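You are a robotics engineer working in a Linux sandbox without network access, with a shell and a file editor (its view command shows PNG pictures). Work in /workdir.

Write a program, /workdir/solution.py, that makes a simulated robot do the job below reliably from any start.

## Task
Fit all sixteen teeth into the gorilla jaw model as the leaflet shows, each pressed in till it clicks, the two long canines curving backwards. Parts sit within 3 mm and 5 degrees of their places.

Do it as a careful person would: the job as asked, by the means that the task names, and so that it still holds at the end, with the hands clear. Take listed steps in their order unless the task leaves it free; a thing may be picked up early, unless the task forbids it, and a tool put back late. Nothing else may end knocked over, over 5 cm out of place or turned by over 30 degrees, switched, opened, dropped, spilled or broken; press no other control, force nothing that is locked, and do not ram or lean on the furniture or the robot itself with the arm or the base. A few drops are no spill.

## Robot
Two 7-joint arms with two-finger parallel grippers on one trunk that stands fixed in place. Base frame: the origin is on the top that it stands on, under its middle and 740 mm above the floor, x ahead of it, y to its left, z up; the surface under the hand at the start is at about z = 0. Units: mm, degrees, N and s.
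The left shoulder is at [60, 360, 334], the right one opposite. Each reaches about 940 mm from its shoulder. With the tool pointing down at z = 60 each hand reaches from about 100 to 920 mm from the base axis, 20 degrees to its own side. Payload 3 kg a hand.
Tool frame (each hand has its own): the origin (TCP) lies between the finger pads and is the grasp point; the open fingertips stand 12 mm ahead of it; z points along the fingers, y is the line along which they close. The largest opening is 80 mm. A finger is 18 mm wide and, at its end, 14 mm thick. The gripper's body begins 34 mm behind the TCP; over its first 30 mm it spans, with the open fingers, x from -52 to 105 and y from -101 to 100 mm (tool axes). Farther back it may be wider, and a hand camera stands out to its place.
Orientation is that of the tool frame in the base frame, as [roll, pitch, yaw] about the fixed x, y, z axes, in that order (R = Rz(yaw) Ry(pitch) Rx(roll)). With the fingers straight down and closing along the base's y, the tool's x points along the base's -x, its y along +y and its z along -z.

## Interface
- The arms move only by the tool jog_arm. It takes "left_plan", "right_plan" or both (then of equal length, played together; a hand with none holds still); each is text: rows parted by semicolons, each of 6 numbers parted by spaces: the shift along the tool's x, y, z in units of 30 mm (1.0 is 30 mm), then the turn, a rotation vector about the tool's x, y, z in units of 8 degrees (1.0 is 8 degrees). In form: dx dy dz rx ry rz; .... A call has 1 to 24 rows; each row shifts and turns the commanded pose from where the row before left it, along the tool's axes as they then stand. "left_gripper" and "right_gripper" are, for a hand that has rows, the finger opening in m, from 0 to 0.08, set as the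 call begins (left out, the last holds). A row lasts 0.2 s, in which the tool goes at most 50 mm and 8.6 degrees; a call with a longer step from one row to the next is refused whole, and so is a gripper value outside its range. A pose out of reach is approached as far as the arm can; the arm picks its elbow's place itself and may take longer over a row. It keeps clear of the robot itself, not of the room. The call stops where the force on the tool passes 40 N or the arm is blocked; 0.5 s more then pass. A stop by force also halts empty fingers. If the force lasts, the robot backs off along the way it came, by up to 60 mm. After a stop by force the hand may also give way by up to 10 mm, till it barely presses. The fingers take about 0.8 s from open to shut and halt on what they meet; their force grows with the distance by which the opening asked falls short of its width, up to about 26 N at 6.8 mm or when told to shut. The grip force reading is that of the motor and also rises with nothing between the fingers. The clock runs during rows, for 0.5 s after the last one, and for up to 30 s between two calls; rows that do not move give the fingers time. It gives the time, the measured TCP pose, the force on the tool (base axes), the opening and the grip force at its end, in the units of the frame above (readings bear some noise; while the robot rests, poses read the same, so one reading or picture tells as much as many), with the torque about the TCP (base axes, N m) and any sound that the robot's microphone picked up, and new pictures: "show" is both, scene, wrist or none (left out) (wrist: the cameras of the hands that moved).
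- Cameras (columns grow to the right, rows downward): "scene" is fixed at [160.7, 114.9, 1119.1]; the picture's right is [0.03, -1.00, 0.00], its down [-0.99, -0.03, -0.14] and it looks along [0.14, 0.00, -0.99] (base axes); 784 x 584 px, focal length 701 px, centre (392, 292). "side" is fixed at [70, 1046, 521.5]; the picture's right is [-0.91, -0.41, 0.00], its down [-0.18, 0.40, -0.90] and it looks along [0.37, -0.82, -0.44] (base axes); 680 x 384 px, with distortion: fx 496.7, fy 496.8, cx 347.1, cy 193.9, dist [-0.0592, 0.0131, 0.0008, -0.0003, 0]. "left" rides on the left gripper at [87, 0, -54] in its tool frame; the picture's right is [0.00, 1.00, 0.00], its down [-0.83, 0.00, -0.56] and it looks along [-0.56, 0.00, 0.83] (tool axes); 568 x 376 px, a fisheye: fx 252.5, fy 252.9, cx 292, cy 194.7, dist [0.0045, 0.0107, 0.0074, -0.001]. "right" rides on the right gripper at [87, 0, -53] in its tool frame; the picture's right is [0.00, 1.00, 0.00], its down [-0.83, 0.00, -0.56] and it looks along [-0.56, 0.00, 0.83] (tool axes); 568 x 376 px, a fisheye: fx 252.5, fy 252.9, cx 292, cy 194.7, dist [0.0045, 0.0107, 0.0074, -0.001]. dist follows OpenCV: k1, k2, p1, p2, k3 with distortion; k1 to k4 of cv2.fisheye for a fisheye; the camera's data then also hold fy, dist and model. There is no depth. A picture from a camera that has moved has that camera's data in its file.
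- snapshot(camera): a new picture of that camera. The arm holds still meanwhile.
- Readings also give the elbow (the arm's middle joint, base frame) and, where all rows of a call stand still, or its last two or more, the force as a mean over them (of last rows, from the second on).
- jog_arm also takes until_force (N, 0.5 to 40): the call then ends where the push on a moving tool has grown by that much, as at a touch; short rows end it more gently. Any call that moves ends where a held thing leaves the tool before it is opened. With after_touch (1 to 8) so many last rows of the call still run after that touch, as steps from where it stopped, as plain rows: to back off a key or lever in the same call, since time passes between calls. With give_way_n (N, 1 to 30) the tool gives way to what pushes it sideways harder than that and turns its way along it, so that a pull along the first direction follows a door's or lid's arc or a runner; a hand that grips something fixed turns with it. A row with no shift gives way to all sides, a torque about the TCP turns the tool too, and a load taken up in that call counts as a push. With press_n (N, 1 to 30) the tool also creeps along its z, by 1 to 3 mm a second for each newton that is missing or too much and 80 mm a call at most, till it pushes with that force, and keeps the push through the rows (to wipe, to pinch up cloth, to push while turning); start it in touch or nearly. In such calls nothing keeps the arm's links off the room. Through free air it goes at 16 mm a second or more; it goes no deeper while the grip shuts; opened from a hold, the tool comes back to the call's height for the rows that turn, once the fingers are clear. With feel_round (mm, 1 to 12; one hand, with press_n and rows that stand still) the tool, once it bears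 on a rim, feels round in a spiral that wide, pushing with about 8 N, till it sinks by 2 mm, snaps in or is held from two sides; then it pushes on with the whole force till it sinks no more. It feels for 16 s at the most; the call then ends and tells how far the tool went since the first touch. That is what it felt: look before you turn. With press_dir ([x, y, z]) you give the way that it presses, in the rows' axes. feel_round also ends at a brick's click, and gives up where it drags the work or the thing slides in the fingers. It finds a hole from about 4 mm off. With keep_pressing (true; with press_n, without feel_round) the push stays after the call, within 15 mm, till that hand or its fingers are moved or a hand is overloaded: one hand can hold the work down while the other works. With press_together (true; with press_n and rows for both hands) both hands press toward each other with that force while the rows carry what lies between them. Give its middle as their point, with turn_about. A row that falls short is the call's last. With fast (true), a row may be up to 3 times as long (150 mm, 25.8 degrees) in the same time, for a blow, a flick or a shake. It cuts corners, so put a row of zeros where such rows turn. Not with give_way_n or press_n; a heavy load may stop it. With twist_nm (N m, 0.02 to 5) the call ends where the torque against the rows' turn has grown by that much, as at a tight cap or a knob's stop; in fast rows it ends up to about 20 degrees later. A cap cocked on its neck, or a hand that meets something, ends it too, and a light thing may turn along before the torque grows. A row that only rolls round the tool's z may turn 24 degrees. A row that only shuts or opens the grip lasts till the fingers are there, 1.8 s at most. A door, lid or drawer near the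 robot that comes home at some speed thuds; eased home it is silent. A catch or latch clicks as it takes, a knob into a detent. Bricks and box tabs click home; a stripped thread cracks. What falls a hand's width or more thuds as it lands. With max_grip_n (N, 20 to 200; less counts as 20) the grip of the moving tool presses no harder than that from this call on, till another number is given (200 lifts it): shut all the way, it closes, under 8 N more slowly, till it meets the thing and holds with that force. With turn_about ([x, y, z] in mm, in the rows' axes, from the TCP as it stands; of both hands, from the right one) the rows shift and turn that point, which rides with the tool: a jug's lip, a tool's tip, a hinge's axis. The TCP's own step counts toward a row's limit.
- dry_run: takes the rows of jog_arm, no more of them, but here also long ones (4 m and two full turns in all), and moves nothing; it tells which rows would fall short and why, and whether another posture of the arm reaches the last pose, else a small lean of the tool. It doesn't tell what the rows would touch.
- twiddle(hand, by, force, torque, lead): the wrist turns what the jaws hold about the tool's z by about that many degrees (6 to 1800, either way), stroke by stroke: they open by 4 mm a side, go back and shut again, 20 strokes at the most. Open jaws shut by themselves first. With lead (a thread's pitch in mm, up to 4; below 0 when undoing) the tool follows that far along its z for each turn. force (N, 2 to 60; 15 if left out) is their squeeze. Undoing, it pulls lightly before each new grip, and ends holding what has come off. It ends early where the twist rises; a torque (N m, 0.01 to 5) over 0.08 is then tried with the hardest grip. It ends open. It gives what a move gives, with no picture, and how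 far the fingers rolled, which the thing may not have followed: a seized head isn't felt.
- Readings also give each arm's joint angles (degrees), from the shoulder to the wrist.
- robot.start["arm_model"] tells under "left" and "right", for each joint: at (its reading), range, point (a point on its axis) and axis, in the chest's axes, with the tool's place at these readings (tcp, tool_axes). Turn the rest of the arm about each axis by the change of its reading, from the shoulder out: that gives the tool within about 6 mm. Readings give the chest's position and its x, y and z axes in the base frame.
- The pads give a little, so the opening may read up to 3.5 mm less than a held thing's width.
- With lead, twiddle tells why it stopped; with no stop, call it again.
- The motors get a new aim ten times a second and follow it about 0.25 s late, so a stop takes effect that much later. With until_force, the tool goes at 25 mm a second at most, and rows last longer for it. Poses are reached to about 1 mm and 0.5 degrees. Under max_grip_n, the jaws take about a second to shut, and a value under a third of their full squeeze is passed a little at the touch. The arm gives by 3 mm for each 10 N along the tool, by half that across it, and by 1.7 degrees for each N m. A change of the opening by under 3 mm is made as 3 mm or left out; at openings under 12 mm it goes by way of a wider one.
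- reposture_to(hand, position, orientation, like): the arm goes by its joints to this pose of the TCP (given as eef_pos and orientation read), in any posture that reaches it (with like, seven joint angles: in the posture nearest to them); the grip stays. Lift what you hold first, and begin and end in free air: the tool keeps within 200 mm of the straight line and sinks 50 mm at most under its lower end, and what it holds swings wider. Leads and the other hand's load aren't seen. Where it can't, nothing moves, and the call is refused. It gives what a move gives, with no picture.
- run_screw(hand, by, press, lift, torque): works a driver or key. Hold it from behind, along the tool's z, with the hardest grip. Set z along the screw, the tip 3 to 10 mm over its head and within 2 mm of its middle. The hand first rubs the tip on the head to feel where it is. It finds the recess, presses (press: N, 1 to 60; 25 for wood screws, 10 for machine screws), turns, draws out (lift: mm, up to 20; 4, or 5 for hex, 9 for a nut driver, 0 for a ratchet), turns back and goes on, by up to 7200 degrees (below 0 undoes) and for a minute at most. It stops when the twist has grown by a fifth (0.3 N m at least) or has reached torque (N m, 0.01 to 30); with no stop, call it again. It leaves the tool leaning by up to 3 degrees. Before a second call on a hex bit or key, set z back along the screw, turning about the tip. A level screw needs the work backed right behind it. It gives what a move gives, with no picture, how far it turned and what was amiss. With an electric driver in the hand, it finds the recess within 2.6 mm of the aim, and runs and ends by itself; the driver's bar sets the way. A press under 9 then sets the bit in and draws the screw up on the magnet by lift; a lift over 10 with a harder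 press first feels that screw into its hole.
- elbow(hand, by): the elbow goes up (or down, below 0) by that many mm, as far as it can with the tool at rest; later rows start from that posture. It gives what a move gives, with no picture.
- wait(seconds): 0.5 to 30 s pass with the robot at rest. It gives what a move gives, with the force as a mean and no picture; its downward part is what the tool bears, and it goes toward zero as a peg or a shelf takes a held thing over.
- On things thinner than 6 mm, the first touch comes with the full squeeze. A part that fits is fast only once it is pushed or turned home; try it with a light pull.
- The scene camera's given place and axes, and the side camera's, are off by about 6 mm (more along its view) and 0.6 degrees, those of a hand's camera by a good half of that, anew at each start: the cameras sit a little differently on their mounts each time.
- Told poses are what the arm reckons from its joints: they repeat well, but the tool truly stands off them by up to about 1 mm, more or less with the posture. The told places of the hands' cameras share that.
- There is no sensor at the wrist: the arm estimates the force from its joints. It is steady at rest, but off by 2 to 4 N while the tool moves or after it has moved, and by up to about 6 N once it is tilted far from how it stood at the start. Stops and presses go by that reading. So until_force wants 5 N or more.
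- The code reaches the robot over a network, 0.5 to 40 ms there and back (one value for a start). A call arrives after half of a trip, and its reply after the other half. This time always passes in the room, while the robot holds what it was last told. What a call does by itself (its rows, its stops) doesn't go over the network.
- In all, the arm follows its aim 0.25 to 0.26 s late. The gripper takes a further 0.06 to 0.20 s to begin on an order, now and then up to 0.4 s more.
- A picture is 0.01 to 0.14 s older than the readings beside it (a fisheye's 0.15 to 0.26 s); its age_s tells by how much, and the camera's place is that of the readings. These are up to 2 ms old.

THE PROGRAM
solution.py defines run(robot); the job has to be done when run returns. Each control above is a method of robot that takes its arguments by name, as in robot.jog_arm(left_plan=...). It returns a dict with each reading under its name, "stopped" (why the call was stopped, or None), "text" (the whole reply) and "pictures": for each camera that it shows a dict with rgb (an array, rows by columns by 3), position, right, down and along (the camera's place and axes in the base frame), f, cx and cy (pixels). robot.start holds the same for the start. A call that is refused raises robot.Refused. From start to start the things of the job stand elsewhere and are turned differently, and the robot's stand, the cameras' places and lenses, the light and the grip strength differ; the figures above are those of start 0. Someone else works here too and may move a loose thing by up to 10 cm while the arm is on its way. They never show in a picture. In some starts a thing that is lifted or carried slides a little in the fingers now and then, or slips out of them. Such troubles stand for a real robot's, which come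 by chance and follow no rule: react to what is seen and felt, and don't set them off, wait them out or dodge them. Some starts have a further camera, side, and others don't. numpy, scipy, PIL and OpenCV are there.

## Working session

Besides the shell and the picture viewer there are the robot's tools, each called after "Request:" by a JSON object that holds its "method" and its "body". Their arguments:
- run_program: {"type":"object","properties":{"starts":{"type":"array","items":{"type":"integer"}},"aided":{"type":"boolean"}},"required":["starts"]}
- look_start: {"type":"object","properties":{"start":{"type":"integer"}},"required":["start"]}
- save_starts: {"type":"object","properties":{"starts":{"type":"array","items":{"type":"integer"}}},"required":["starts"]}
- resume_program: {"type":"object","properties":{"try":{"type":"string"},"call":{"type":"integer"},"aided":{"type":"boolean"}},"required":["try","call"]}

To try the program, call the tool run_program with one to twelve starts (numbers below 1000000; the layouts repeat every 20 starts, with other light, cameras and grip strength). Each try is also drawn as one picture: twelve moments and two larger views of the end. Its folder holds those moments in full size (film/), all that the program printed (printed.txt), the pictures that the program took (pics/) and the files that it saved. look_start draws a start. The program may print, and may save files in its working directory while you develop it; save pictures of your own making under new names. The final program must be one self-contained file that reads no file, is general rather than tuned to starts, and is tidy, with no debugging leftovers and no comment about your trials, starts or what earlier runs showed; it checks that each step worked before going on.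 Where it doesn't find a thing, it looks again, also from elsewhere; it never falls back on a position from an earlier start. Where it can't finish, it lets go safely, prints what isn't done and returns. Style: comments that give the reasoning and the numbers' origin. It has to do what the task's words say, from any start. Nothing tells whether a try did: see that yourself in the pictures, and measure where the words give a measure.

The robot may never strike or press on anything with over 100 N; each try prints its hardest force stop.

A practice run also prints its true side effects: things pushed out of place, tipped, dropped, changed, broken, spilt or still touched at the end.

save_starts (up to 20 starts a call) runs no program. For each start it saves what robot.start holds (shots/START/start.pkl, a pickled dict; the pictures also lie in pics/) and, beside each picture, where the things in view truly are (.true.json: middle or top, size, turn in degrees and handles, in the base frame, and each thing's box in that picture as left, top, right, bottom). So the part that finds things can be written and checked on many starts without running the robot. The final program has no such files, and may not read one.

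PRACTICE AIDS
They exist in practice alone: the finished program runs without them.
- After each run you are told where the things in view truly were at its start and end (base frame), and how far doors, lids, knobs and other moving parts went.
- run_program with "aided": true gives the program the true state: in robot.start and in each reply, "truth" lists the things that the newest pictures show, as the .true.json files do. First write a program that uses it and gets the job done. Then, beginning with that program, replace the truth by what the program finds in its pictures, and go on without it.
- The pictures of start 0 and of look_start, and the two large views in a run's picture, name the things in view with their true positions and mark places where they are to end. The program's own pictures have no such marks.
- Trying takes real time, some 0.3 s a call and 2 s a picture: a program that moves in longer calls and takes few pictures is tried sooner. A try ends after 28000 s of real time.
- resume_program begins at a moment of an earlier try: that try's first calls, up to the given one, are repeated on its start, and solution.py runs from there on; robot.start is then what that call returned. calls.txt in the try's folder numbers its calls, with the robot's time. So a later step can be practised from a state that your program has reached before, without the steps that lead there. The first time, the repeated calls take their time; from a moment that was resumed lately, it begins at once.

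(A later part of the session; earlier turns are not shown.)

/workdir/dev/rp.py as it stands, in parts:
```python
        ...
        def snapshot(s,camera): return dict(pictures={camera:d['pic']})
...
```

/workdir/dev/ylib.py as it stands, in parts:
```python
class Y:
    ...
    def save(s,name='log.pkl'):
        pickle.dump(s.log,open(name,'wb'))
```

```bash
cd /workdir && python - <<'EOF'
import re
L=[l.split() for l in open('runs/045_start246/calls.txt') if l[0].isdigit()]
prev=0; out=[]
for l in L:
    t=float(l[1]); out.append(f"{l[0]}:{l[3][0]}{t-prev:.1f}"); prev=t
print(' '.join(out[260:]))
EOF
```

```text
261:j1.8 262:j1.1 263:r1.0 264:r1.0 265:r0.9 266:r0.9 267:r1.0 268:r1.0 269:r0.9 270:r1.0 271:r1.0 272:r0.9 273:r1.8 274:r1.0 275:j2.1 276:s0.0 277:j0.8 278:j1.9 279:j1.8 280:j1.7 281:r2.0 282:j1.5 283:s0.0 284:j2.7 285:j0.7 286:j2.5 287:j2.0 288:j1.0 289:r1.0 290:r1.1 291:r1.1 292:r1.0 293:r1.1 294:j1.3 295:s0.1 296:j0.8 297:j2.0 298:j1.2 299:j1.1 300:j1.1 301:j1.2 302:j1.1 303:j0.7 304:j1.7 305:j8.3 306:r2.4 307:j1.7 308:s0.1 309:j4.3 310:j0.7 311:j2.5 312:j1.9 313:j1.1 314:r0.9 315:r0.8 316:r1.1 317:r1.0 318:r0.9 319:j0.8 320:j2.5 321:j1.7 322:j4.0 323:r0.8 324:r1.8 325:r1.8 326:r0.8 327:j1.8 328:s0.0 329:j2.7 330:j0.7 331:j2.5 332:j2.0 333:j1.3 334:r1.0 335:r0.9 336:r0.9 337:r0.9 338:r0.9 339:r0.9 340:r1.0 341:r0.9 342:r0.9 343:r1.0 344:r0.8 345:r0.9 346:r0.8 347:r0.9 348:r0.9 349:r0.8 350:r1.0 351:r0.9 352:j1.3 353:s0.0 354:j1.0 355:j1.9 356:j1.7 357:j1.7 358:r1.6 359:j1.5 360:s0.0 361:j2.6 362:j0.8 363:j2.5 364:j1.9 365:j1.2 366:r1.0 367:r1.0 368:r0.8 369:r0.9 370:r0.9 371:r1.0 372:r0.9 373:j1.3 374:s0.1 375:j1.3 376:j2.1 377:j1.1 378:j1.1 379:j1.2 380:j1.1 381:j0.7 382:j1.7 383:j8.2 384:r3.9 385:j1.7 386:s0.1 387:j4.5 388:j0.7 389:j2.5 390:j2.0 391:j1.0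 392:r1.3 393:r1.3 394:r1.2 395:r1.3 396:j0.7 397:j2.6 398:j1.7 399:j4.6 400:r1.8 401:j1.7 402:s0.1 403:j2.6 404:j0.8 405:j2.5 406:j1.9 407:j1.1 408:r1.4 409:r1.4 410:r1.4 411:r1.4 412:r1.4 413:r1.4 414:j1.3 415:s0.0 416:j0.9 417:j1.9 418:j1.7 419:j1.6 420:r3.2 421:j1.5 422:s0.1 423:j2.7 424:j0.8 425:j2.5 426:j1.9 427:j1.1 428:r1.1 429:r1.1 430:r1.0 431:r0.9 432:r0.9 433:r0.9 434:r1.0 435:j1.3 436:s0.0 437:j0.8 438:j2.1 439:j1.1 440:j1.1 441:j1.2 442:j1.1 443:j1.1 444:j0.8 445:j1.9 446:j1.3 447:r1.8 448:r1.7 449:r2.6 450:r2.7 451:j2.5 452:s0.1 453:r3.8 454:j1.7 455:s0.0 456:j2.6 457:j0.7 458:j2.5 459:j1.7 460:j1.1 461:r1.5 462:r1.4 463:r1.5 464:r1.5 465:r1.5 466:r1.5 467:j1.4 468:s0.0 469:j0.8 470:j1.9 471:j1.7 472:j1.7 473:r3.2 474:r0.9 475:r2.2 476:r2.1 477:r0.9 478:j1.5 479:s0.1 480:j2.6 481:j0.8 482:j2.5 483:j1.9 484:j1.1 485:r1.0 486:r1.0 487:r0.9 488:r1.0 489:r1.0 490:r0.9 491:r1.0 492:j1.3 493:s0.1 494:j0.8 495:j2.1 496:j1.1 497:j1.2 498:j1.1 499:j1.1 500:j0.7 501:j1.8 502:j7.8 503:r1.9 504:r2.6 505:r1.7 506:r1.8 507:r2.4 508:j2.5 509:s0.0 510:j4.8 511:j0.8 512:j2.6 513:j2.0 514:j1.0 515:r1.1 516:r1.0 517:r1.0 518:j0.8 519:j2.5 520:j1.7 521:j3.7 522:j1.1 523:r2.9 524:r2.8 525:r2.4 526:r1.7 527:j1.7 528:s0.0 529:j2.5 530:j0.7 531:j2.5 532:j1.8 533:j1.8 534:r1.4 535:r1.4 536:r1.5 537:r1.4 538:r1.4 539:r1.4 540:j1.3 541:s0.0 542:j0.9 543:j1.9 544:j1.9 545:j1.7 546:r4.0 547:r0.9 548:r2.8 549:r2.9 550:r1.6 551:j1.6 552:s0.0 553:j2.6 554:j0.7 555:j2.5 556:j2.0 557:j1.0 558:r1.0 559:r0.9 560:r0.9 561:r1.0 562:r1.0 563:r0.9 564:r1.0 565:j1.3 566:s0.0 567:j0.8 568:j2.1 569:j1.1 570:j1.2 571:j1.1 572:j1.1 573:j1.2 574:j1.1 575:j0.7 576:j1.7 577:j7.1 578:r2.1 579:r2.7 580:r0.9 581:r2.8 582:r2.9 583:r0.8 584:j1.7 585:s0.1 586:j4.1 587:j0.7 588:j2.6 589:j1.7 590:j1.2 591:r1.1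 592:r1.1 593:r1.1 594:j0.7 595:j2.5 596:j1.7 597:j3.6 598:r1.8 599:j1.8 600:s0.0 601:j2.6 602:j0.7 603:j2.5 604:j1.7 605:j1.6 606:r1.1 607:r1.0 608:r1.0 609:r1.0 610:r0.9 611:r1.0 612:r0.9 613:r1.0 614:r1.2 615:r1.2 616:r1.3 617:j1.3 618:s0.0 619:j0.9 620:j1.9 621:j1.8 622:j1.7 623:r4.0 624:r1.6 625:r2.2 626:r2.1 627:r0.9 628:j1.5 629:s0.0 630:j2.7 631:j0.7 632:j2.6 633:j1.7 634:j1.4 635:r0.9 636:r0.9 637:r1.0 638:r1.0 639:r0.9 640:r1.0 641:r1.0 642:r1.0 643:r1.0 644:j1.3 645:s0.0 646:j0.9 647:j2.0 648:j1.2 649:j1.1 650:j1.1 651:j1.2 652:j1.1 653:j0.7 654:j1.7 655:j6.7 656:r2.1 657:r2.0 658:r1.9 659:r1.9 660:j1.7 661:s0.0 662:j4.2 663:j0.8 664:j2.5 665:j1.7 666:j1.1 667:r1.4 668:r1.4 669:r1.2 670:r1.1 671:r1.0 672:r1.0 673:r1.0 674:j0.7 675:j2.5 676:j1.8 677:j3.2 678:r3.2 679:j1.7 680:s0.0 681:j2.9 682:j0.7 683:j2.5 684:j1.9 685:j1.1 686:r1.4 687:r1.5 688:r1.4 689:r1.5 690:r1.4 691:r1.4 692:r1.3 693:j1.4 694:s0.0 695:j0.9 696:j1.9 697:j1.7 698:j1.6 699:r4.1 700:r0.9 701:r2.3 702:r2.2 703:r0.9 704:j1.6 705:s0.0 706:j2.9 707:j0.7 708:j2.5 709:j1.8 710:j1.0 711:r1.0 712:r0.9 713:r1.0 714:r0.9 715:r1.0 716:r1.0 717:r1.0 718:j1.3 719:s0.0 720:j0.9 721:j2.1 722:j1.1 723:j1.1 724:j1.1 725:j1.2 726:j1.1 727:j0.7 728:j1.7 729:j1.3 730:r4.4 731:j1.7 732:s0.1 733:r3.7 734:j1.8 735:s0.0 736:j2.2 737:j0.7 738:j2.5 739:j2.0 740:j1.2 741:r1.4 742:r1.4 743:r2.1 744:r1.4 745:r1.4 746:r1.3 747:j1.3 748:s0.1 749:j0.8 750:j1.9 751:j1.7 752:j1.6 753:r3.0 754:r3.0 755:j1.6 756:s0.0 757:j2.8 758:j0.8 759:j2.5 760:j1.9 761:j1.1 762:r0.9 763:r1.0 764:r1.2 765:r1.2 766:j1.4 767:s0.0 768:j0.8 769:j2.1 770:j1.1 771:j1.1 772:j1.2 773:j1.1 774:j1.1 775:j1.2 776:j0.7 777:j1.7 778:j3.3 779:r1.9 780:j1.7 781:s0.1 782:j8.3 783:r2.5 784:r1.7 785:r2.1 786:j1.7 787:s0.1 788:j4.4 789:j0.7 790:j2.7 791:j1.8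 792:j1.1 793:r1.3 794:r1.3 795:r1.2 796:r1.2 797:j0.7 798:j2.5 799:j1.7 800:j3.0 801:r1.4 802:j1.7 803:s0.0 804:j2.6 805:j0.7 806:j2.5 807:j2.1 808:j1.2 809:r1.4 810:r1.5 811:r1.4 812:r1.5 813:r1.4 814:r1.4 815:r1.3 816:j1.3 817:s0.1 818:j0.8 819:j1.9 820:j1.7 821:j1.6 822:r3.9 823:r0.8 824:r2.1 825:r2.8 826:r1.0 827:j2.3 828:s0.0 829:j2.8 830:j0.8 831:j2.5 832:j1.8 833:j1.1 834:r0.9 835:r0.9 836:r1.0 837:r1.0 838:r0.9 839:r0.9 840:r1.0 841:j1.3 842:s0.1 843:j0.8 844:j2.0 845:j1.1 846:j1.2 847:j1.1 848:j1.1 849:j1.1 850:j1.2 851:j0.7 852:j1.7 853:j5.9 854:r2.8 855:r2.8 856:r2.2 857:r2.0 858:j1.7 859:s0.0 860:j8.1 861:r2.0 862:r2.2 863:r1.9 864:r2.7 865:j1.7 866:s0.0 867:j4.3 868:j0.8 869:j2.5 870:j1.9 871:j1.3 872:r1.3 873:r1.2 874:r1.3 875:j0.8 876:j2.5 877:j1.7 878:j2.9 879:r2.3 880:r1.6 881:r1.1 882:r2.2 883:r2.9 884:r0.9 885:j2.5 886:s0.0 887:j2.5 888:j0.7 889:j2.5 890:j1.9 891:j1.4 892:r1.0 893:r1.1 894:r1.1 895:r1.2 896:r1.1 897:j1.4 898:s0.0 899:j0.9 900:j1.8 901:j1.8 902:j1.6 903:r1.7 904:j1.5 905:s0.0 906:j2.8 907:j0.7 908:j2.6 909:j1.7 910:j1.1 911:r1.1 912:r1.1 913:r1.1 914:r1.0 915:r1.1 916:j1.3 917:s0.1 918:j0.8 919:j2.1 920:j1.1 921:j1.1 922:j1.2 923:j1.1 924:j1.1 925:j0.7 926:j1.8 927:j5.5 928:r1.8 929:j1.7 930:s0.0 931:j3.7 932:j0.8 933:j2.5 934:j1.9 935:j1.3 936:r0.8 937:r0.9 938:r0.8 939:r0.9 940:j0.7 941:j2.6 942:j1.7 943:j2.3 944:j1.1 945:r1.9 946:j1.7 947:s0.0 948:j2.6 949:j0.7 950:j2.6 951:j1.7 952:j1.3 953:r1.5 954:r1.4 955:r1.5 956:r1.3 957:r1.5 958:r1.4 959:j1.3 960:s0.0 961:j0.9 962:j1.9 963:j1.7 964:j1.6 965:r1.7 966:j1.5 967:s0.0 968:j2.6 969:j0.7 970:j2.6 971:j1.7 972:j1.1 973:r1.1 974:r1.0 975:r1.1 976:r1.1 977:r1.1 978:j1.3 979:s0.0 980:j0.9 981:j2.1 982:j1.1 983:j1.9 984:j0.7 985:j2.9 986:j1.3 987:r1.9 988:r2.5 989:r2.6 990:r2.8 991:j2.7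 992:s0.0 993:r2.4 994:r2.7 995:r1.7 996:j1.7 997:s0.1 998:j2.4 999:j0.7 1000:j2.6 1001:j1.7 1002:j2.0 1003:r1.6 1004:r1.4 1005:r1.4 1006:r1.5 1007:r1.4 1008:r1.4 1009:r1.3 1010:j1.4 1011:s0.0 1012:j0.8 1013:j2.0 1014:j1.7 1015:j1.7 1016:r3.1 1017:j1.5 1018:s0.0 1019:j3.1 1020:j0.8 1021:j2.5 1022:j1.8 1023:j1.0 1024:r1.4 1025:r1.3 1026:r1.3 1027:r1.3 1028:r1.4 1029:j1.3 1030:s0.0 1031:j0.8 1032:j2.3 1033:j1.1 1034:j1.1 1035:j1.2 1036:j1.1 1037:j1.1 1038:j1.2 1039:j0.7 1040:j2.3 1041:j2.4 1042:r2.2 1043:r2.1 1044:r1.8 1045:j2.5 1046:s0.0 1047:j2.3 1048:j0.7 1049:j2.6 1050:j1.9 1051:j1.3 1052:r1.3 1053:r1.4 1054:r1.3 1055:r1.4 1056:r1.3 1057:r1.4 1058:r1.3 1059:j1.3 1060:s0.0 1061:j0.8 1062:j2.1 1063:j1.7 1064:j1.6 1065:r4.0 1066:r0.8 1067:r1.8 1068:r1.9 1069:r2.4 1070:r1.0 1071:j1.5 1072:s0.0 1073:j2.7 1074:j1.5 1075:j2.5 1076:j1.9 1077:j1.1 1078:r0.9 1079:r1.1 1080:r0.9 1081:r1.0 1082:r1.0 1083:r0.9 1084:r1.0 1085:r1.1 1086:r1.0 1087:j1.3 1088:s0.0 1089:j0.8 1090:j2.3 1091:j1.1 1092:j1.1 1093:j1.1 1094:j1.2 1095:j1.1 1096:j0.7 1097:j1.7 1098:j1.3 1099:r2.0 1100:j1.7 1101:s0.0 1102:r2.1 1103:r1.8
```

```bash
cd /workdir && cat > solution.py <<'EOF'
def run(robot):
    print(robot.start["text"][:1500])
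    for camera in ("left", "scene", "side"):
        try:
            robot.snapshot(camera=camera)
        except Exception as e:
            print(e)
EOF
```

```text
(no output)
```

Request:
{"method": "resume_program", "body": {"try": "045_start246", "call": 83}}

```text
start 246: the program ran to its end; ended at 139 s after 3 calls; force stops 1, the hardest at 77 N; side effects: none; picture: runs/047_start246/film.png
truly, at the start (base frame, mm): gorilla jaw model middle [423.0, 90.0, 47.0], turned -90.0 degrees; molar tooth middle [322.0, 315.0, 11.0], turned 43.0 degrees; incisor tooth middle [377.0, -47.0, 7.0], turned -26.0 degrees; canine tooth middle [267.0, 525.0, 11.0], turned 93.0 degrees; premolar tooth middle [388.0, 218.0, 10.0], turned -44.0 degrees; molar tooth middle [304.0, 404.0, 12.0], turned -139.0 degrees; incisor tooth middle [495.0, 299.0, 9.0], turned 34.0 degrees; molar tooth middle [418.0, 500.0, 12.0], turned 44.0 degrees; premolar tooth middle [290.0, 229.0, 10.0], turned 119.0 degrees; molar tooth middle [481.0, -198.0, 12.0], turned 155.0 degrees; premolar tooth middle [472.0, -285.0, 10.0], turned -121.0 degrees; incisor tooth middle [529.0, -51.0, 7.0], turned 1.0 degrees; molar tooth middle [535.0, -144.0, 11.0], turned 58.0 degrees; premolar tooth middle [527.0, -220.0, 10.0], turned -4.0 degrees; canine tooth middle [495.0, -27.0, 11.0], turned 59.0 degrees; molar tooth middle [322.0, -158.0, 11.0], turned 83.0 degrees
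truly, at the end (base frame, mm): gorilla jaw model middle [423.0, 90.0, 47.0], turned -90.0 degrees; molar tooth middle [322.0, 315.0, 11.0], turned 43.0 degrees; incisor tooth middle [377.0, -47.0, 7.0], turned -26.0 degrees; canine tooth middle [267.0, 525.0, 11.0], turned 93.0 degrees; premolar tooth middle [388.0, 218.0, 10.0], turned -44.0 degrees; molar tooth middle [304.0, 404.0, 12.0], turned -139.0 degrees; incisor tooth middle [495.0, 299.0, 9.0], turned 34.0 degrees; molar tooth middle [418.0, 500.0, 12.0], turned 44.0 degrees; premolar tooth middle [290.0, 229.0, 10.0], turned 119.0 degrees; molar tooth middle [481.0, -198.0, 12.0], turned 155.0 degrees; incisor tooth middle [505.0, -104.0, 7.0], turned -6.0 degrees; molar tooth middle [535.0, -144.0, 11.0], turned 58.0 degrees; premolar tooth middle [527.0, -220.0, 10.0], turned -4.0 degrees; canine tooth middle [465.0, -34.0, 11.0], turned 63.0 degrees; molar tooth middle [322.0, -158.0, 11.0], turned 83.0 degrees; incisor tooth middle [482.0, -140.0, 7.0], turned -132.0 degrees
time_s: 139.1
left_eef_pos: [379.9, 619.5, 329.8]
left_orientation: [180.0, -0.1, 179.8]
left_contact_force: [0.1, -0.4, 0.3]
left_moment: [-0.05, -0.03, 0.03]
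left_finger_gap: 0.0
left_gripper_force: 21.9
left_joint angles: [-37.3, -23.4, -1.6, 143.3, -0.8, 60.2, -38.6]
left_elbow: [18.9, 331.9, 657.1]
right_eef_pos: [463.4, -34.5, 25.2]
right_orientation: [179.9, -0.1, -146.2]
right_contact_force: [-1.2, 1.2, -0.4]
right_moment: [-0.13, -0.08, 0.04]
right_finger_gap: 37.0
right_gripper_force: 0.0
right_joint angles: [37.2, 29.5, 1.4, 131.5, -1.6, 19.2, 6.2]
right_elbow: [239.9, -220.9, 568.0]
right joints allow a turn about the tool's z of: [160.0, -260.0]
chest position: [-0.2, 0.2, 333.9]
chest axes: [[1.0, 0.0, 0.0], [0.0, 1.0, 0.0], [0.0, 0.0, 1.0]]
stops so far: 1, the hardest at 77 N
stopped in row 2 (right hand): the force on the tool passed its limit at 77 N (the readings are from after the stop); the commanded pose is now the measured one
```

```bash
cd /workdir && cp dev/final_045.py solution.py; ls runs/047_start246/pics; python -c "
from PIL import Image
import glob
fs=['runs/045_start246/pics/095_right.png','runs/045_start246/pics/099_right.png']+sorted(glob.glob('runs/047_start246/pics/*scene.png'))[-1:]+sorted(glob.glob('runs/047_start246/pics/*side.png'))[-1:]
print(fs)
W=Image.new('RGB',(784*2,376+584))
for i,f in enumerate(fs):
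    W.paste(Image.open(f),(784*(i%2),376*(i//2)))
W.save('v/o.png')
"; grep -n "^HOVER\|^FINGERS\|BLOCKS =" -A3 solution.py
```

```text
107_left.json
107_left.png
108_scene.json
108_scene.png
109_side.json
109_side.png
['runs/045_start246/pics/095_right.png', 'runs/045_start246/pics/099_right.png', 'runs/047_start246/pics/108_scene.png', 'runs/047_start246/pics/109_side.png']
231:    BLOCKS = np.array([[[-99, -51, 0], [99, 51, TOP]]])
232-
233-
234-class Jaw(Fixture):
--
238:    BLOCKS = np.array([[[-95, -130, 0], [95, 130, PLATE]],
239-                       [[-66, -101, 22], [-34, 76, TOP]], [[34, -101, 22], [66, 76, TOP]],  # gums
240-                       [[-42, -113, 22], [42, -84, TOP]],
241-                       [[-65, 72, PLATE], [-46, 127, 94]], [[46, 72, PLATE], [65, 127, 94]]])  # rami
--
796:FINGERS = np.array([[-9, 9, 0, 14.5, -8, 12.5, 1],
797-                    [-10, 10, 0, 21, -16, -8, 2],
798-                    [-11, 11, 0, 27, -34, -16, 2]], float)
799-HAND = np.array([[-20, 20, -102, 102, -110, -34, 3],     # body
--
1175:HOVER = 50.  # a grip is aimed from a picture taken this much higher: over all loose teeth
1176-PRESS = 2.   # the arm gives by 3 mm for each 10 N, so this much past a touch makes about 7 N
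1177-PARK = np.array([380., 620., 330.])  # beside the racks and out of the scene camera's view
1178-
```

View /workdir/v/o.png

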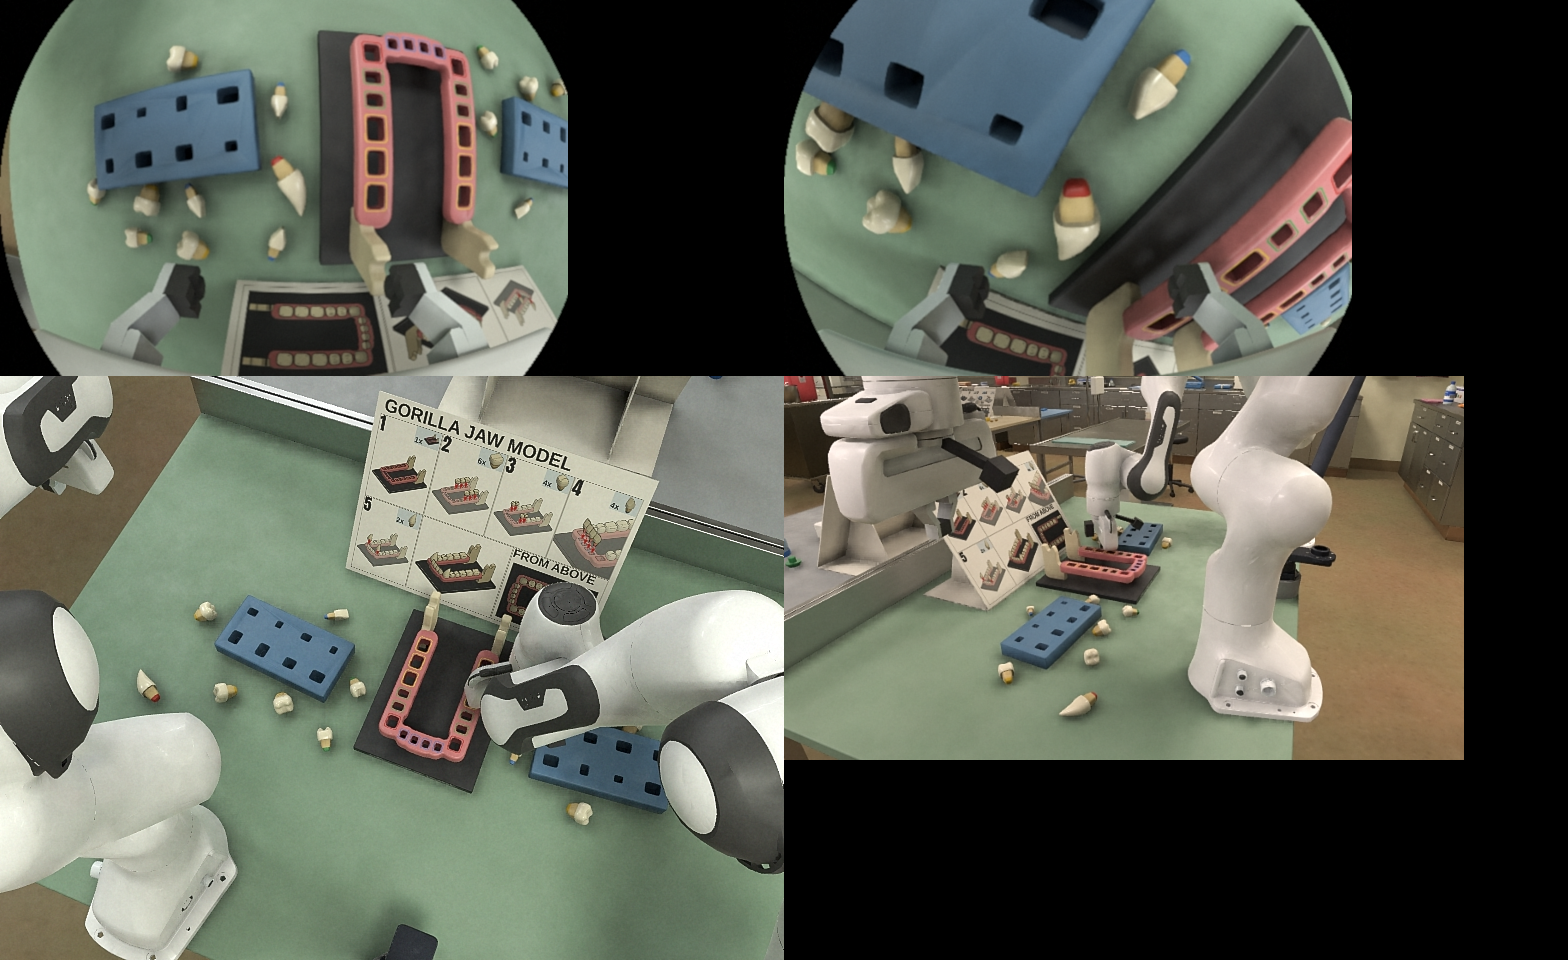

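```bash
cd /workdir && cat dev/rp.py; ls dev; sed -n 790,850p solution.py; sed -n 222,275p solution.py
```

```text
import pickle,sys,time
exec(open('/workdir/dev/core.py').read())
sys.path.insert(0,'/workdir/dev'); import geo
np.set_printoptions(precision=1,suppress=True,linewidth=200)
def load(run):
    L=pickle.load(open(f'/workdir/runs/{run}/log.pkl','rb'))
    for d in L['pics']:
        if isinstance(d['pic']['rgb'],tuple): d['pic']['rgb']=np.memmap(f'/workdir/runs/{run}/rgb.bin',np.uint8,'r',d['pic']['rgb'][0],d['pic']['rgb'][1])
    return L
def mkworld(d):
    H=lambda hs:[Hole(*h) for h in hs]
    w=World(Jaw(d['jaw'][0],d['jaw'][1],H(d['jaw'][2])),[Rack(r[0],r[1],H(r[2])) for r in d['racks']],Leaflet(*d['leaflet'][:2],[]))
    w.fitted=[w.jaw.holes[i] for i in d['fitted']]; w.teeth=[Tooth(*t) if len(t)>6 else Tooth(*t,t[1][2,2]>.866) for t in d['teeth']]; w.strays=list(d['strays']); w.span=d.get('span',[-460,690])
    return w
def restore(L,i,world=None):
    d=L['pics'][i]
    class Rb:
        start=dict(L['start'],pictures={c:dict(position=np.zeros(3)) for c in ('left','right')}); Refused=RuntimeError
        def snapshot(s,camera): return dict(pictures={camera:d['pic']})
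    job=Job(Rb()); rd=job.arms[0].readings; rd.update(d['read'])
    for a in job.arms:
        a.aim=a.pose(); a.mount=d['mount'][a.name]; own=[e for e in L['pics'] if e['cam']==a.name][:8]
        if 'eye' in d: a.eye=d['eye'][a.name]; a.mat=d['mat'][a.name]
        else:
            a.eye=np.mean([(e['pic']['position']-np.array(e['read'][a.name+'_eef_pos']))@Rotation.from_euler('xyz',e['read'][a.name+'_orientation'],degrees=True).as_matrix() for e in own],0)
            a.mat=mat_colour(own[0]['pic']['rgb'].astype(np.float32))
    job.world=mkworld(world or d['world']) if d['world'] else None; job.planner=Planner(job.world,job.arms)
    arm=job.arms[d['cam']=='right']
    return job,arm,(arm.look() if d['cam']!='scene' else View(d['pic']))
def overlay(v,teeth,strays=(),sc=1.5,fixtures=()):
    im=np.clip(cv2.resize(v.rgb,None,fx=sc,fy=sc,interpolation=cv2.INTER_CUBIC),0,255)
    def dots(P,c):
        for u in (v.project(P)+.5)*sc-.5:
            if abs(u).max()<5000: cv2.circle(im,(int(round(u[0])),int(round(u[1]))),0,c,-1)
    for t in teeth:
        if not v.frames(t.p,-20) or v.sight(t.p)<.5: continue
        dots(Sketch(v,t).edges(2,[])[0],(255,0,255))
        u=v.project(t.middle)*sc; cv2.putText(im,t.kind[0],(int(u[0]),int(u[1])),0,.5,(0,0,0),1)
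    for f in fixtures:
        for h in f.holes: dots(f.place(hole_border(f,h)[0]),(255,255,0))
        dots(f.place(border(0,0,f.HALF,f.BLOCKS[0,1,2],30,1)[0]),(255,255,0))
    for s in strays:
        u=v.project(s[:3])*sc; cv2.circle(im,(int(u[0]),int(u[1])),int(s[3]*v.sight(s[:3])*sc),(255,0,0),1)
    return im
def centre(t): V=t.shape.vertices; return t.p+t.R@((V.max(0)+V.min(0))/2)
def after(L,i): return L['pics'][i+1]['world'] if i+1<len(L['pics']) else L['world']
def show(run,idx,out='/workdir/v/o.png',cols=2,sc=1.25,crop=None):
    L=load(run); ims=[]
    for i in idx:
        job,arm,v=restore(L,i,after(L,i)); w=job.world
        im=overlay(v,w.teeth,w.strays,sc,w.fixtures)
        if crop: im=im[int(crop[1]*sc):int(crop[3]*sc),int(crop[0]*sc):int(crop[2]*sc)].copy()
        cv2.putText(im,str(i),(5,15),0,.5,(255,255,0),1); ims.append(im)
    geo.save(out,geo.tile(ims,cols))
def why(job,stops,without):
    w,P=job.world,job.planner; ob=w.obstacles(without); out=[]
    rooms=np.array([hand_room(ob,s.boxes(),s.R,s.p) for s in stops]); st=[s for s,r in zip(stops,rooms) if r>=0]
    out.append(f'n={len(stops)} room={len(st)} (max {rooms.max(initial=-99):.1f})')
    for arm in job.arms if st else ():
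        R,p=np.array([s.R for s in st]),np.array([s.p for s in st]); hover, high = p + np.clip(TRAVEL - p[:, 2:], 0, HOVER) * UP, arm.above(R, p)
        q,a=arm.solve(R,p); q1,c=arm.solve(R,hover,q); q2,b=arm.solve(R,high,q1)
        ok=np.isfinite(a); ok1=ok&np.isfinite(c); ok2=ok1&np.isfinite(b); ok3=ok2&(a+b+c<21)
        tall=ob[ob[:,2]+ob[:,3]>45]
        lk=np.array([link_room(tall,np.array([x,y]))>0 for x,y in zip(arm.balls(q),arm.balls(q2))])&ok3
        pk=np.array([link_room(P.parked[arm],np.array([x,y]))>0 for s,x,y in zip(st,arm.balls(q),arm.balls(q2))])&lk
        al=np.vstack([tall,P.parked[arm]])
        hd=np.array([all(hand_room(al,s.boxes(),s.R,way)>0 for way in (h,(2*v+h)/3)) for s,h,v in zip(st,high,hover)])&pk
        out.append(f'{arm.name[0]}: ik {ok.sum()} hover {ok1.sum()} high {ok2.sum()} strain {ok3.sum()} link {lk.sum()} park {pk.sum()} hand {hd.sum()}')
    return ' | '.join(out)
if __name__=='__main__':
    show(sys.argv[1],[int(a) for a in sys.argv[2].split(',')],cols=int(sys.argv[3]) if len(sys.argv)>3 else 2,sc=float(sys.argv[4]) if len(sys.argv)>4 else 1.25,crop=[int(a) for a in sys.argv[5].split(',')] if len(sys.argv)>5 else None)
cal003.pkl
cal1.py
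core.py
dbg.py
e1.py
e2.py
e3.py
e4.py
e5.py
ed.py
final_039.py
final_042.py
final_045.py
geo.py
kin.py
lg.py
lint.py
mk.sh
mont.py
off.py
probe.py
probe2.py
rp.py
shape.py
shape_c.pkl
shape_i.pkl
shape_m.pkl
shape_p.pkl
t1.py
t10.py
t11.py
t12.py
t13.py
t14.py
t15.py
t16.py
t17.py
t18.py
t19.py
t2.py
t20.py
t21.py
t22.py
t23.py
t24.py
t25.py
t26.py
t27.py
t28.py
t29.py
t3.py
t30.py
t31.py
t32.py
t33.py
t34.py
t35.py
t36.py
t37.py
t38.py
t39.py
t4.py
t40.py
t41.py
t42.py
t43.py
t44.py
t45.py
t46.py
t47.py
t48.py
t49.py
t5.py
t50.py
t51.py
t52.py
t53.py
t6.py
t7.py
t8.py
t9.py
t_hand.py
xlib.py
ylib.py
# ---------------------------------------------------------------- arms

# The hand as boxes in the tool frame, mirrored in y: x from, x to, y from, y to,
# z from, z to, and the berth that each keeps. The sizes are the robot's stated
# ones, with the outline that its cameras show of it. The fingers' y is counted
# from the pad's face.
FINGERS = np.array([[-9, 9, 0, 14.5, -8, 12.5, 1],
                    [-10, 10, 0, 21, -16, -8, 2],
                    [-11, 11, 0, 27, -34, -16, 2]], float)
HAND = np.array([[-20, 20, -102, 102, -110, -34, 3],     # body
                 [-52, -20, -17, 17, -80, -43, 3],       # block opposite the camera
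                 [77, 98, -13, 13, -82, -47, 4],         # camera, in two steps
                 [98, 111, -13, 13, -82, -60, 4],
                 [20, 91, -13, 13, -100, -65, 4],        # its stalk
                 [-22, 22, -97, 97, -152, -110, 8],      # button pad and cable
                 [-46, 46, -46, 46, -290, -110, 10]], float)  # last link
CORNERS = np.array(list(itertools.product((0, 1), (2, 3), (4, 5))))
# Balls round the wrist, the forearm and the elbow: how far from the wrist to the elbow, how far
# to the inner side, where the forearm bends round the wrist's motor, and the radius with its berth.
LINK_SHARES = np.array([0, 0, .2, .25, .5, .75, 1])[:, None]
LINK_ASIDES = np.array([0, 88, 68, 0, 0, 0, 0])[:, None]
LINK_RADII = np.array([80, 65, 60, 85, 100, 90, 105])
WRIST = 210.   # from the TCP back to the wrist's middle
TRAVEL = 145.  # TCP height for going about: a held root then clears the rami (94) and the canines


def hand_boxes(shut, gap):
    """The hand's boxes while the fingers move between two openings."""
    return np.vstack([FINGERS + np.array([0, 0, shut, gap, 0, 0, 0]) / 2, HAND])


def underside(boxes, R):
    """How far the hand, berths included, reaches below its TCP."""
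    corners = boxes[:, CORNERS]
    heights = corners[..., 0] * R[2, 0] - abs(corners[..., 1] * R[2, 1]) + corners[..., 2] * R[2, 2]
    return (boxes[:, 6] - heights.min(1)).max()


def hand_room(obstacles, boxes, R, p):
    """Least room, beyond its berths, between the hand and obstacles (rows of x, y, z, radius).

    Nothing here overhangs, so where the hand has room it can also come straight down.
    """
    if underside(boxes, R) > p[2]:
        return -99.
    local = (obstacles[:, :3] - p) @ R
    near = (abs(local - (30, 0, -140)) - obstacles[:, 3:] < (110, 130, 180)).all(1)
    x, y, z = local[near].T[..., None]
    out = np.array([np.maximum(boxes[:, i] - v, v - boxes[:, i + 1]) for i, v in ((0, x), (2, abs(y)), (4, z))])
    apart = np.sqrt(np.square(np.maximum(out, 0)).sum(0)) + np.minimum(out.max(0), 0)  # below 0 inside a box
    return (apart - boxes[:, 6] - obstacles[near, 3:]).min(initial=20.)


def link_room(obstacles, balls):
    """The same for the wrist, the forearm and the elbow."""
    low = (balls[..., 2] - LINK_RADII).min()
    near = obstacles[obstacles[:, 2] + obstacles[:, 3] > low - 30]
    return (length(balls[..., None, :] - near[:, :3]) - LINK_RADII[:, None] - near[:, 3]).min(initial=low)


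class Arm:
    def seated(self, hole, flip=0):
        """The tooth as it stands when it is all the way in."""
        return Tooth(hole.kind, rz(self.yaw + hole.yaw + flip), self.place([hole.x, hole.y, self.SEAT]), planted=True)


class Rack(Fixture):
    HALF, TOP, SEAT = np.array([99, 51]), 27.7, 28.
    PLAY = .65  # its holes are this much wider than the sockets, each side
    PLACES = grid([-75, -25, 25, 75], [-26, 26])
    BLOCKS = np.array([[[-99, -51, 0], [99, 51, TOP]]])


class Jaw(Fixture):
    """Origin under the middle of the black plate, y towards the rami (backwards)."""
    HALF, PLATE, TOP, SEAT = np.array([95, 130]), 10., 49.5, 51.6
    PLAY = 0.
    BLOCKS = np.array([[[-95, -130, 0], [95, 130, PLATE]],
                       [[-66, -101, 22], [-34, 76, TOP]], [[34, -101, 22], [66, 76, TOP]],  # gums
                       [[-42, -113, 22], [42, -84, TOP]],
                       [[-65, 72, PLATE], [-46, 127, 94]], [[46, 72, PLATE], [65, 127, 94]]])  # rami
    # Back to front, and the incisors from one end: then one side of each socket is still free.
    SOCKETS = ([Hole("molar", x, y) for y in (52, 21.5, -9.1) for x in (-50, 50)]
               + [Hole("premolar", x, y) for y in (-35.6, -58.1) for x in (-50, 50)]
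               + [Hole("incisor", x, y) for x, y in ((-27, -97.2), (-9, -99.2), (9, -99.2), (27, -97.2))]
               + [Hole("canine", x, -84.1) for x in (-50, 50)])


# ---------------------------------------------------------------- pictures

# Colours as log(R/G), log(B/G) and log brightness, each less the mat's own: that
# takes out the light and the camera's cast. Mean and spread of each material.
PALETTE = [
    ("mat", (0, 0, -.1), (.03, .035, .3)),
    ("rack", (-.13, .33, -.25), (.07, .06, .3)),
    ("gum", (.65, .14, 0), (.15, .07, .3)),
    ("dark", (.12, .15, -1.1), (.15, .15, .35)),
    ("grey", (.16, .15, .1), (.03, .025, .35)),
    ("ivory", (.18, .07, .25), (.035, .04, .3)),
    ("ivory", (.14, -.04, -.4), (.04, .04, .35)),  # in shade, lit by the mat
    ("root", (.28, -.16, .05), (.05, .08, .3)),
    ("root", (.23, -.22, -.35), (.05, .06, .3)),
    ("yellow", (.33, -.55, -.1), (.06, .2, .3)),
    ("green", (-.22, -.2, -.4), (.12, .08, .3)),
    ("blue", (-.3, .5, -.5), (.1, .1, .3)),
    ("red", (.8, -.02, -.4), (.2, .08, .3)),
]
TIPS = ("yellow", "green", "blue", "red")
LABELS = ("none", "under", "ivory", "root") + TIPS


def colours(rgb):
    logs = np.log(cv2.GaussianBlur(rgb, (0, 0), .6) + 8)  # the 8 quiets the grain of dark pixels
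    return np.dstack([logs[..., 0] - logs[..., 1], logs[..., 2] - logs[..., 1], logs.mean(-1)])
```

```bash
cd /workdir && sed -n 1180,1325p solution.py; sed -n 1400,1480p solution.py
```

```text
@dataclass(eq=False)
class Hold:
    """A way to hold a tooth: the tool's pose in the tooth's frame, and the width between the pads."""
    R: np.ndarray
    p: np.ndarray
    width: float
    cost: float = 0.

    @classmethod
    def of(cls, tooth, R, p, cost):
        """The hold of a tool at this pose, once it is centred on what its pads will meet."""
        local = (tooth.shape.vertices @ tooth.R.T + tooth.p - p) @ R
        across = local[(abs(local[:, 0]) < 10) & (local[:, 2] < 12), 1]
        p = p + R[:, 1] * (across.max() + across.min()) / 2
        return cls(tooth.R.T @ R, (p - tooth.p) @ tooth.R, np.ptp(across), cost)

    def tool(self, tooth):
        return tooth.R @ self.R, tooth.R @ self.p + tooth.p

    def tooth(self, kind, R, p):
        return Tooth(kind, R @ self.R.T, p - R @ self.R.T @ self.p)


@dataclass(eq=False)
class Stop:
    """A pose to grip, let go or look from. Costs are in units of an awkward posture."""
    R: np.ndarray
    p: np.ndarray
    cost: float
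    hold: Hold = None
    slack: float = 4.         # each finger opens by this much
    tooth: Tooth = None       # the tooth as it is, or is to be, at rest there
    fixture: Fixture = None
    hole: Hole = None
    drop: float = 0.          # it is let go this much higher
    way: np.ndarray = None    # the stroke that drags it from there,
    press: float = 0.         # with the fingers this much lower than where they first touch it
    arm: Arm = None
    q: np.ndarray = None      # joint angles at the height of travel above it

    @property
    def gap(self):
        return self.hold.width + 2 * self.slack if self.hold else 80.

    def boxes(self):
        return hand_boxes(self.hold.width if self.hold else 80., self.gap)

    def tips(self):
        corners = self.boxes()[0, CORNERS]
        return np.vstack([corners, corners * (1, -1, 1)]) @ self.R.T + self.p


def looking(point, distance, azimuth, slope):
    """The tool pose from which its camera, at (87, 0, -54) and turned by 34 degrees, looks at a point."""
    R = rz(azimuth) @ ry(slope - 56) @ DOWN
    return R, point - R @ (np.array([87, 0, -54]) + distance * np.array([-.56, 0, .83]))


def leaning_holds(tooth):
    """Across a lying crown, the hand leaning over from the crown's side with its camera up.

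    The more it leans now, the less it has to lean the other way to stand the tooth
    up. Past 50 degrees the gripper's body meets the table.
    """
    heading = rz(bearing(tooth.R[:, 2]))
    for lean in range(20, 51, 5):
        R, p = heading @ ry(lean) @ DOWN, tooth.middle + 3 * heading[:, 0]
        p[2] = max(p[2] + 2, tooth.floor + underside(FINGERS, R) + .3)
        yield Hold.of(tooth, R, p, 1. * (lean > 45))


def upright_holds(tooth):
    """From behind a standing crown, closing across the row that it is meant for.

    At 15 mm over the neck the fingertips stay 3 mm off the rack; a canine's tip
    also has to stay off the gripper's body. A shift along the row gives a
    neighbour room, for a finger is wider than an incisor. A lean along the row
    is for sockets so near the robot that an upright hand can't get there.
    """
    height, across = 15.5 if tooth.kind == "canine" else 15., 0 if tooth.kind == "incisor" else 90
    for yaw, shift, lean in itertools.product((across, across + 180), (0, -3, 3, -6.5, 6.5), (0, -20, 20)):
        row = tooth.R @ rz(yaw)
        R = row @ ry(lean) @ DOWN
        touch = tooth.p + row @ (shift, 0, height - 9 + abs(lean) / 8)  # 9 mm ahead of the TCP; a corner dips
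        yield Hold.of(tooth, R, touch - 9 * R[:, 2], (abs(shift) + abs(lean)) / 5)


def level_holds(tooth, leans=(0, 15, 30, 45)):
    """Any grip on a lying tooth in which the pads meet it squarely enough, just to move it."""
    skin = np.vstack([tooth.skin(), tooth.shape.vertices @ tooth.R.T + tooth.p])
    widest = 31 if tooth.kind == "canine" else 45  # taken by its point, a canine spins out of the fingers
    for yaw, lean in itertools.product(range(0, 360, 10), leans):  # leaning helps at the ends of the reach
        R = rz(bearing(tooth.R[:, 2]) + yaw) @ ry(lean) @ DOWN
        endwise = abs(R[:, 1] @ tooth.R[:, 2])
        lowest = max(tooth.floor + underside(FINGERS, R) + .5, skin[:, 2].max() - 29)
        for shift, height in itertools.product(range(-20, 21, 4), (lowest, lowest + 6)):
            p = np.r_[tooth.middle[:2], height] + shift * unit(R[:, 0] * (1, 1, 0))
            local = (skin - p) @ R
            local = local[(abs(local[:, 0]) < 13) & (local[:, 2] < 15)]  # the pads and 3 to 4 mm round them
            if len(local) < 20:
                continue
            # Both contacts have to lie well within the pads and face each other; rubber holds a slope of 0.5.
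            one, other = (local[side * local[:, 1] > (side * local[:, 1]).max() - .6][:, ::2] for side in (1, -1))
            one, other = (touch[(abs(touch[:, 0]) < 6) & (touch[:, 1] < 10.5)] for touch in (one, other))
            skew = length(one[:, None] - other).min(initial=99) / np.ptp(local[:, 1])
            if skew < .5 and 9 < np.ptp(local[:, 1]) < widest:
                hold = Hold.of(tooth, R, p, 5 * skew + abs(shift) / 8 + 2.5 * endwise + lean / 40)
                # Taken endwise by less than its whole length, a molar is a wedge and pops out.
                if tooth.kind != "molar" or endwise < .5 or hold.width > 36.3:
                    yield hold


def grips(tooth, holds):
    """With room for the error of a picture on either side, or with little of it where things are tight."""
    return [Stop(*hold.tool(tooth), hold.cost + cost, hold, slack, tooth)
            for hold in holds for slack, cost in ((5.5, 0), (2.5, 1.5))]


def rack_stops(seats, hold):
    """Where to let go so that the root is in a hole and the tooth drops the last few mm by itself."""
    for rack, hole, flip, cost in seats:
        seat = rack.seated(hole, flip)
        back = -hold.tool(seat)[0][:, 2]
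        lean = angle_between(back, UP)
        # The root's taper lets the tooth lean too, which spares the hand as much.
        for ease in (0, 7, 14) if lean > 20 else (0,):
            tooth = seat.turned(turn(ease * unit(np.cross(back, UP) + 1e-9)), seat.p)
            R, p = hold.tool(tooth)
            drop = max(3 + ease / 4, Rack.TOP + rack.p[2] + 1 + underside(hand_boxes(0, 40)[:3], R) - p[2])
            if drop < seat.shape.depth - 6:
                # Centre the part of the root that is just inside the rim.
                by = drop * UP + (drop + 2) * tooth.R[:, 2] * (1, 1, 0)
                yield Stop(R, p + by, cost + ease / 6 + drop / 8 + max(lean - ease - 30, 0) / 10,
                           hold, 4., seat, rack, hole, drop)


def spot_stops(spots, hold):
    return [Stop(*hold.tool(spot), cost, hold, 4., spot) for spot, cost in spots]


def topple_stops(kind, places, hold):
    """Where a hand that now leans the other way lets go of a tooth, so that it falls off its cusps on its side."""
    for (place, cost), yaw in itertools.product(places, range(0, 360, 45)):
        R = rz(yaw) @ ry(-30) @ DOWN  # any further, and the camera meets the table
        p = place + UP * max(1 - hold.tooth(kind, R, place).skin()[:, 2].min(), underside(FINGERS, R) + .5)
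        tooth = hold.tooth(kind, R, p)
    def room(self, stop, obstacles):
        room = hand_room(obstacles, stop.boxes(), stop.R, stop.p)
        if any(length(stop.p - old.p) < 4 and abs(stop.R - old.R).max() < .1 for old in self.barred):
            return -np.inf
        # A fingertip's corner fits between the points that stand for a fixture.
        return min(room, -self.world.depth(stop.tips()) - FINGERS[0, 6]) if abs(room) < 5 else room

    def reachable(self, stops, arms, without=None):
        """The cheaper stops, once for each arm that can come down on them, with the cost of that added."""
        obstacles, result = self.world.obstacles(without), []
        rooms = [self.room(stop, obstacles) for stop in stops]
        stops = sorted((replace(stop, cost=stop.cost + np.exp(-room / 3))
                        for stop, room in zip(stops, rooms) if room >= -self.daring), key=lambda stop: stop.cost)
        tall = obstacles[obstacles[:, 2] + obstacles[:, 3] > 45][::2]
        for arm in arms:
            found = []
            for first in range(0, len(stops), 250):
                if len(found) < 20:
                    found += self.postured(stops[first:first + 250], arm, np.vstack([tall, self.parked[arm]]))
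            result += found
        return result

    def postured(self, stops, arm, obstacles):
        R, p = np.array([stop.R for stop in stops]), np.array([stop.p for stop in stops])
        # The stop itself, the place from which it is looked at, and the one where travel ends.
        hover, high = p + np.clip(TRAVEL - p[:, 2:], 0, HOVER) * UP, arm.above(R, p)
        low_q, low_strain = arm.solve(R, p)
        hover_q, hover_strain = arm.solve(R, hover, low_q)
        high_q, high_strain = arm.solve(R, high, hover_q)
        strain = (low_strain + hover_strain + high_strain) / 3
        balls = np.array([arm.balls(q) for q in (low_q, hover_q, high_q)])
        for i, stop in enumerate(stops):
            # Where the robot has balked twice, it is asked again only when there is no other way.
            wrists = np.array([p[i], hover[i], high[i]]) - WRIST * R[i, :, 2]
            shy = sum(4 * np.exp(-length(wrists - place).min() / 40) for place in arm.balked)
            room = link_room(obstacles, balls[:, i]) if strain[i] < 7 and (shy < 6 or self.daring > 2) else 0
            checks = ((obstacles, high[i]), (obstacles, (2 * hover[i] + high[i]) / 3), (self.parked[arm], hover[i]))
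            if room > 0 and all(hand_room(things, stop.boxes(), stop.R, way) > 0 for things, way in checks):
                whim = min(self.doubt, 4) / 2 * np.sin(self.whim @ np.r_[stop.R.ravel(), stop.p / 100, arm.side])
                yield replace(stop, cost=stop.cost + strain[i] + 1.5 * np.exp(-room / 30) + whim + shy,
                              arm=arm, q=high_q[i])

    def effort(self, stop):
        """A stop's cost with that of getting there, so that a plan stays unless there is a reason."""
        R, p = stop.arm.aim
        return stop.cost + 2 * min(length(turn_of(R.T @ stop.R)) / 20, 1) + 2 * min(length((p - stop.p)[:2]) / 40, 1)

    def best(self, stops, arms):
        return min(self.reachable(stops, arms), key=self.effort, default=None)

    def onward(self, holds, targets, arms, tooth):
        """For each hold and arm, the cost of its best target."""
        puts = self.reachable([stop for hold in holds for stop in targets(hold)], arms, tooth)
        return {(put.hold, put.arm): put.cost for put in sorted(puts, key=lambda put: -put.cost)}

    def pairs(self, tooth, holds, targets, arms):
        """The grips on a tooth from which the same arm can go on to a target, with its cost added."""
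        takes = sorted(self.reachable(grips(tooth, holds(tooth)), arms, tooth), key=self.effort)
        for first in (0, 20, 40):
            batch = [take for arm in arms for take in [take for take in takes if take.arm is arm][first:first + 20]]
            onward = self.onward(dict.fromkeys(take.hold for take in batch), targets, arms, tooth)
            if found := [take for take in batch if (take.hold, take.arm) in onward]:
                break
        return [replace(take, cost=take.cost + onward[take.hold, take.arm]) for take in found]

    def socket_stops(self, kind, hold):
        """The next socket on either side. The camera should see it, past the teeth that are in."""
        jaw, solids = self.world.jaw, self.world.solids()
        free = self.world.open_sockets(kind)
        for i, socket in enumerate(free):
            if all(np.hypot(socket.x - s.x, socket.y - s.y) > 35 for s in free[:i]):
                for flip in SHAPES[kind].flips:
                    seat = jaw.seated(socket, flip)
                    R, p = hold.tool(seat)
                    rim = jaw.place(hole_border(jaw, socket)[0]) + UP
                    hidden = blocked(p + R @ (87, 0, -54) + 42 * UP, rim, solids).mean()
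                    yield Stop(R, p, 2 * hidden + i / 10, hold, 3.5, seat, jaw, socket)

    def seats(self, kind, without=None):
        """The empty rack holes from which some arm could take such a tooth to a socket, and at what cost."""
        seats = []
```

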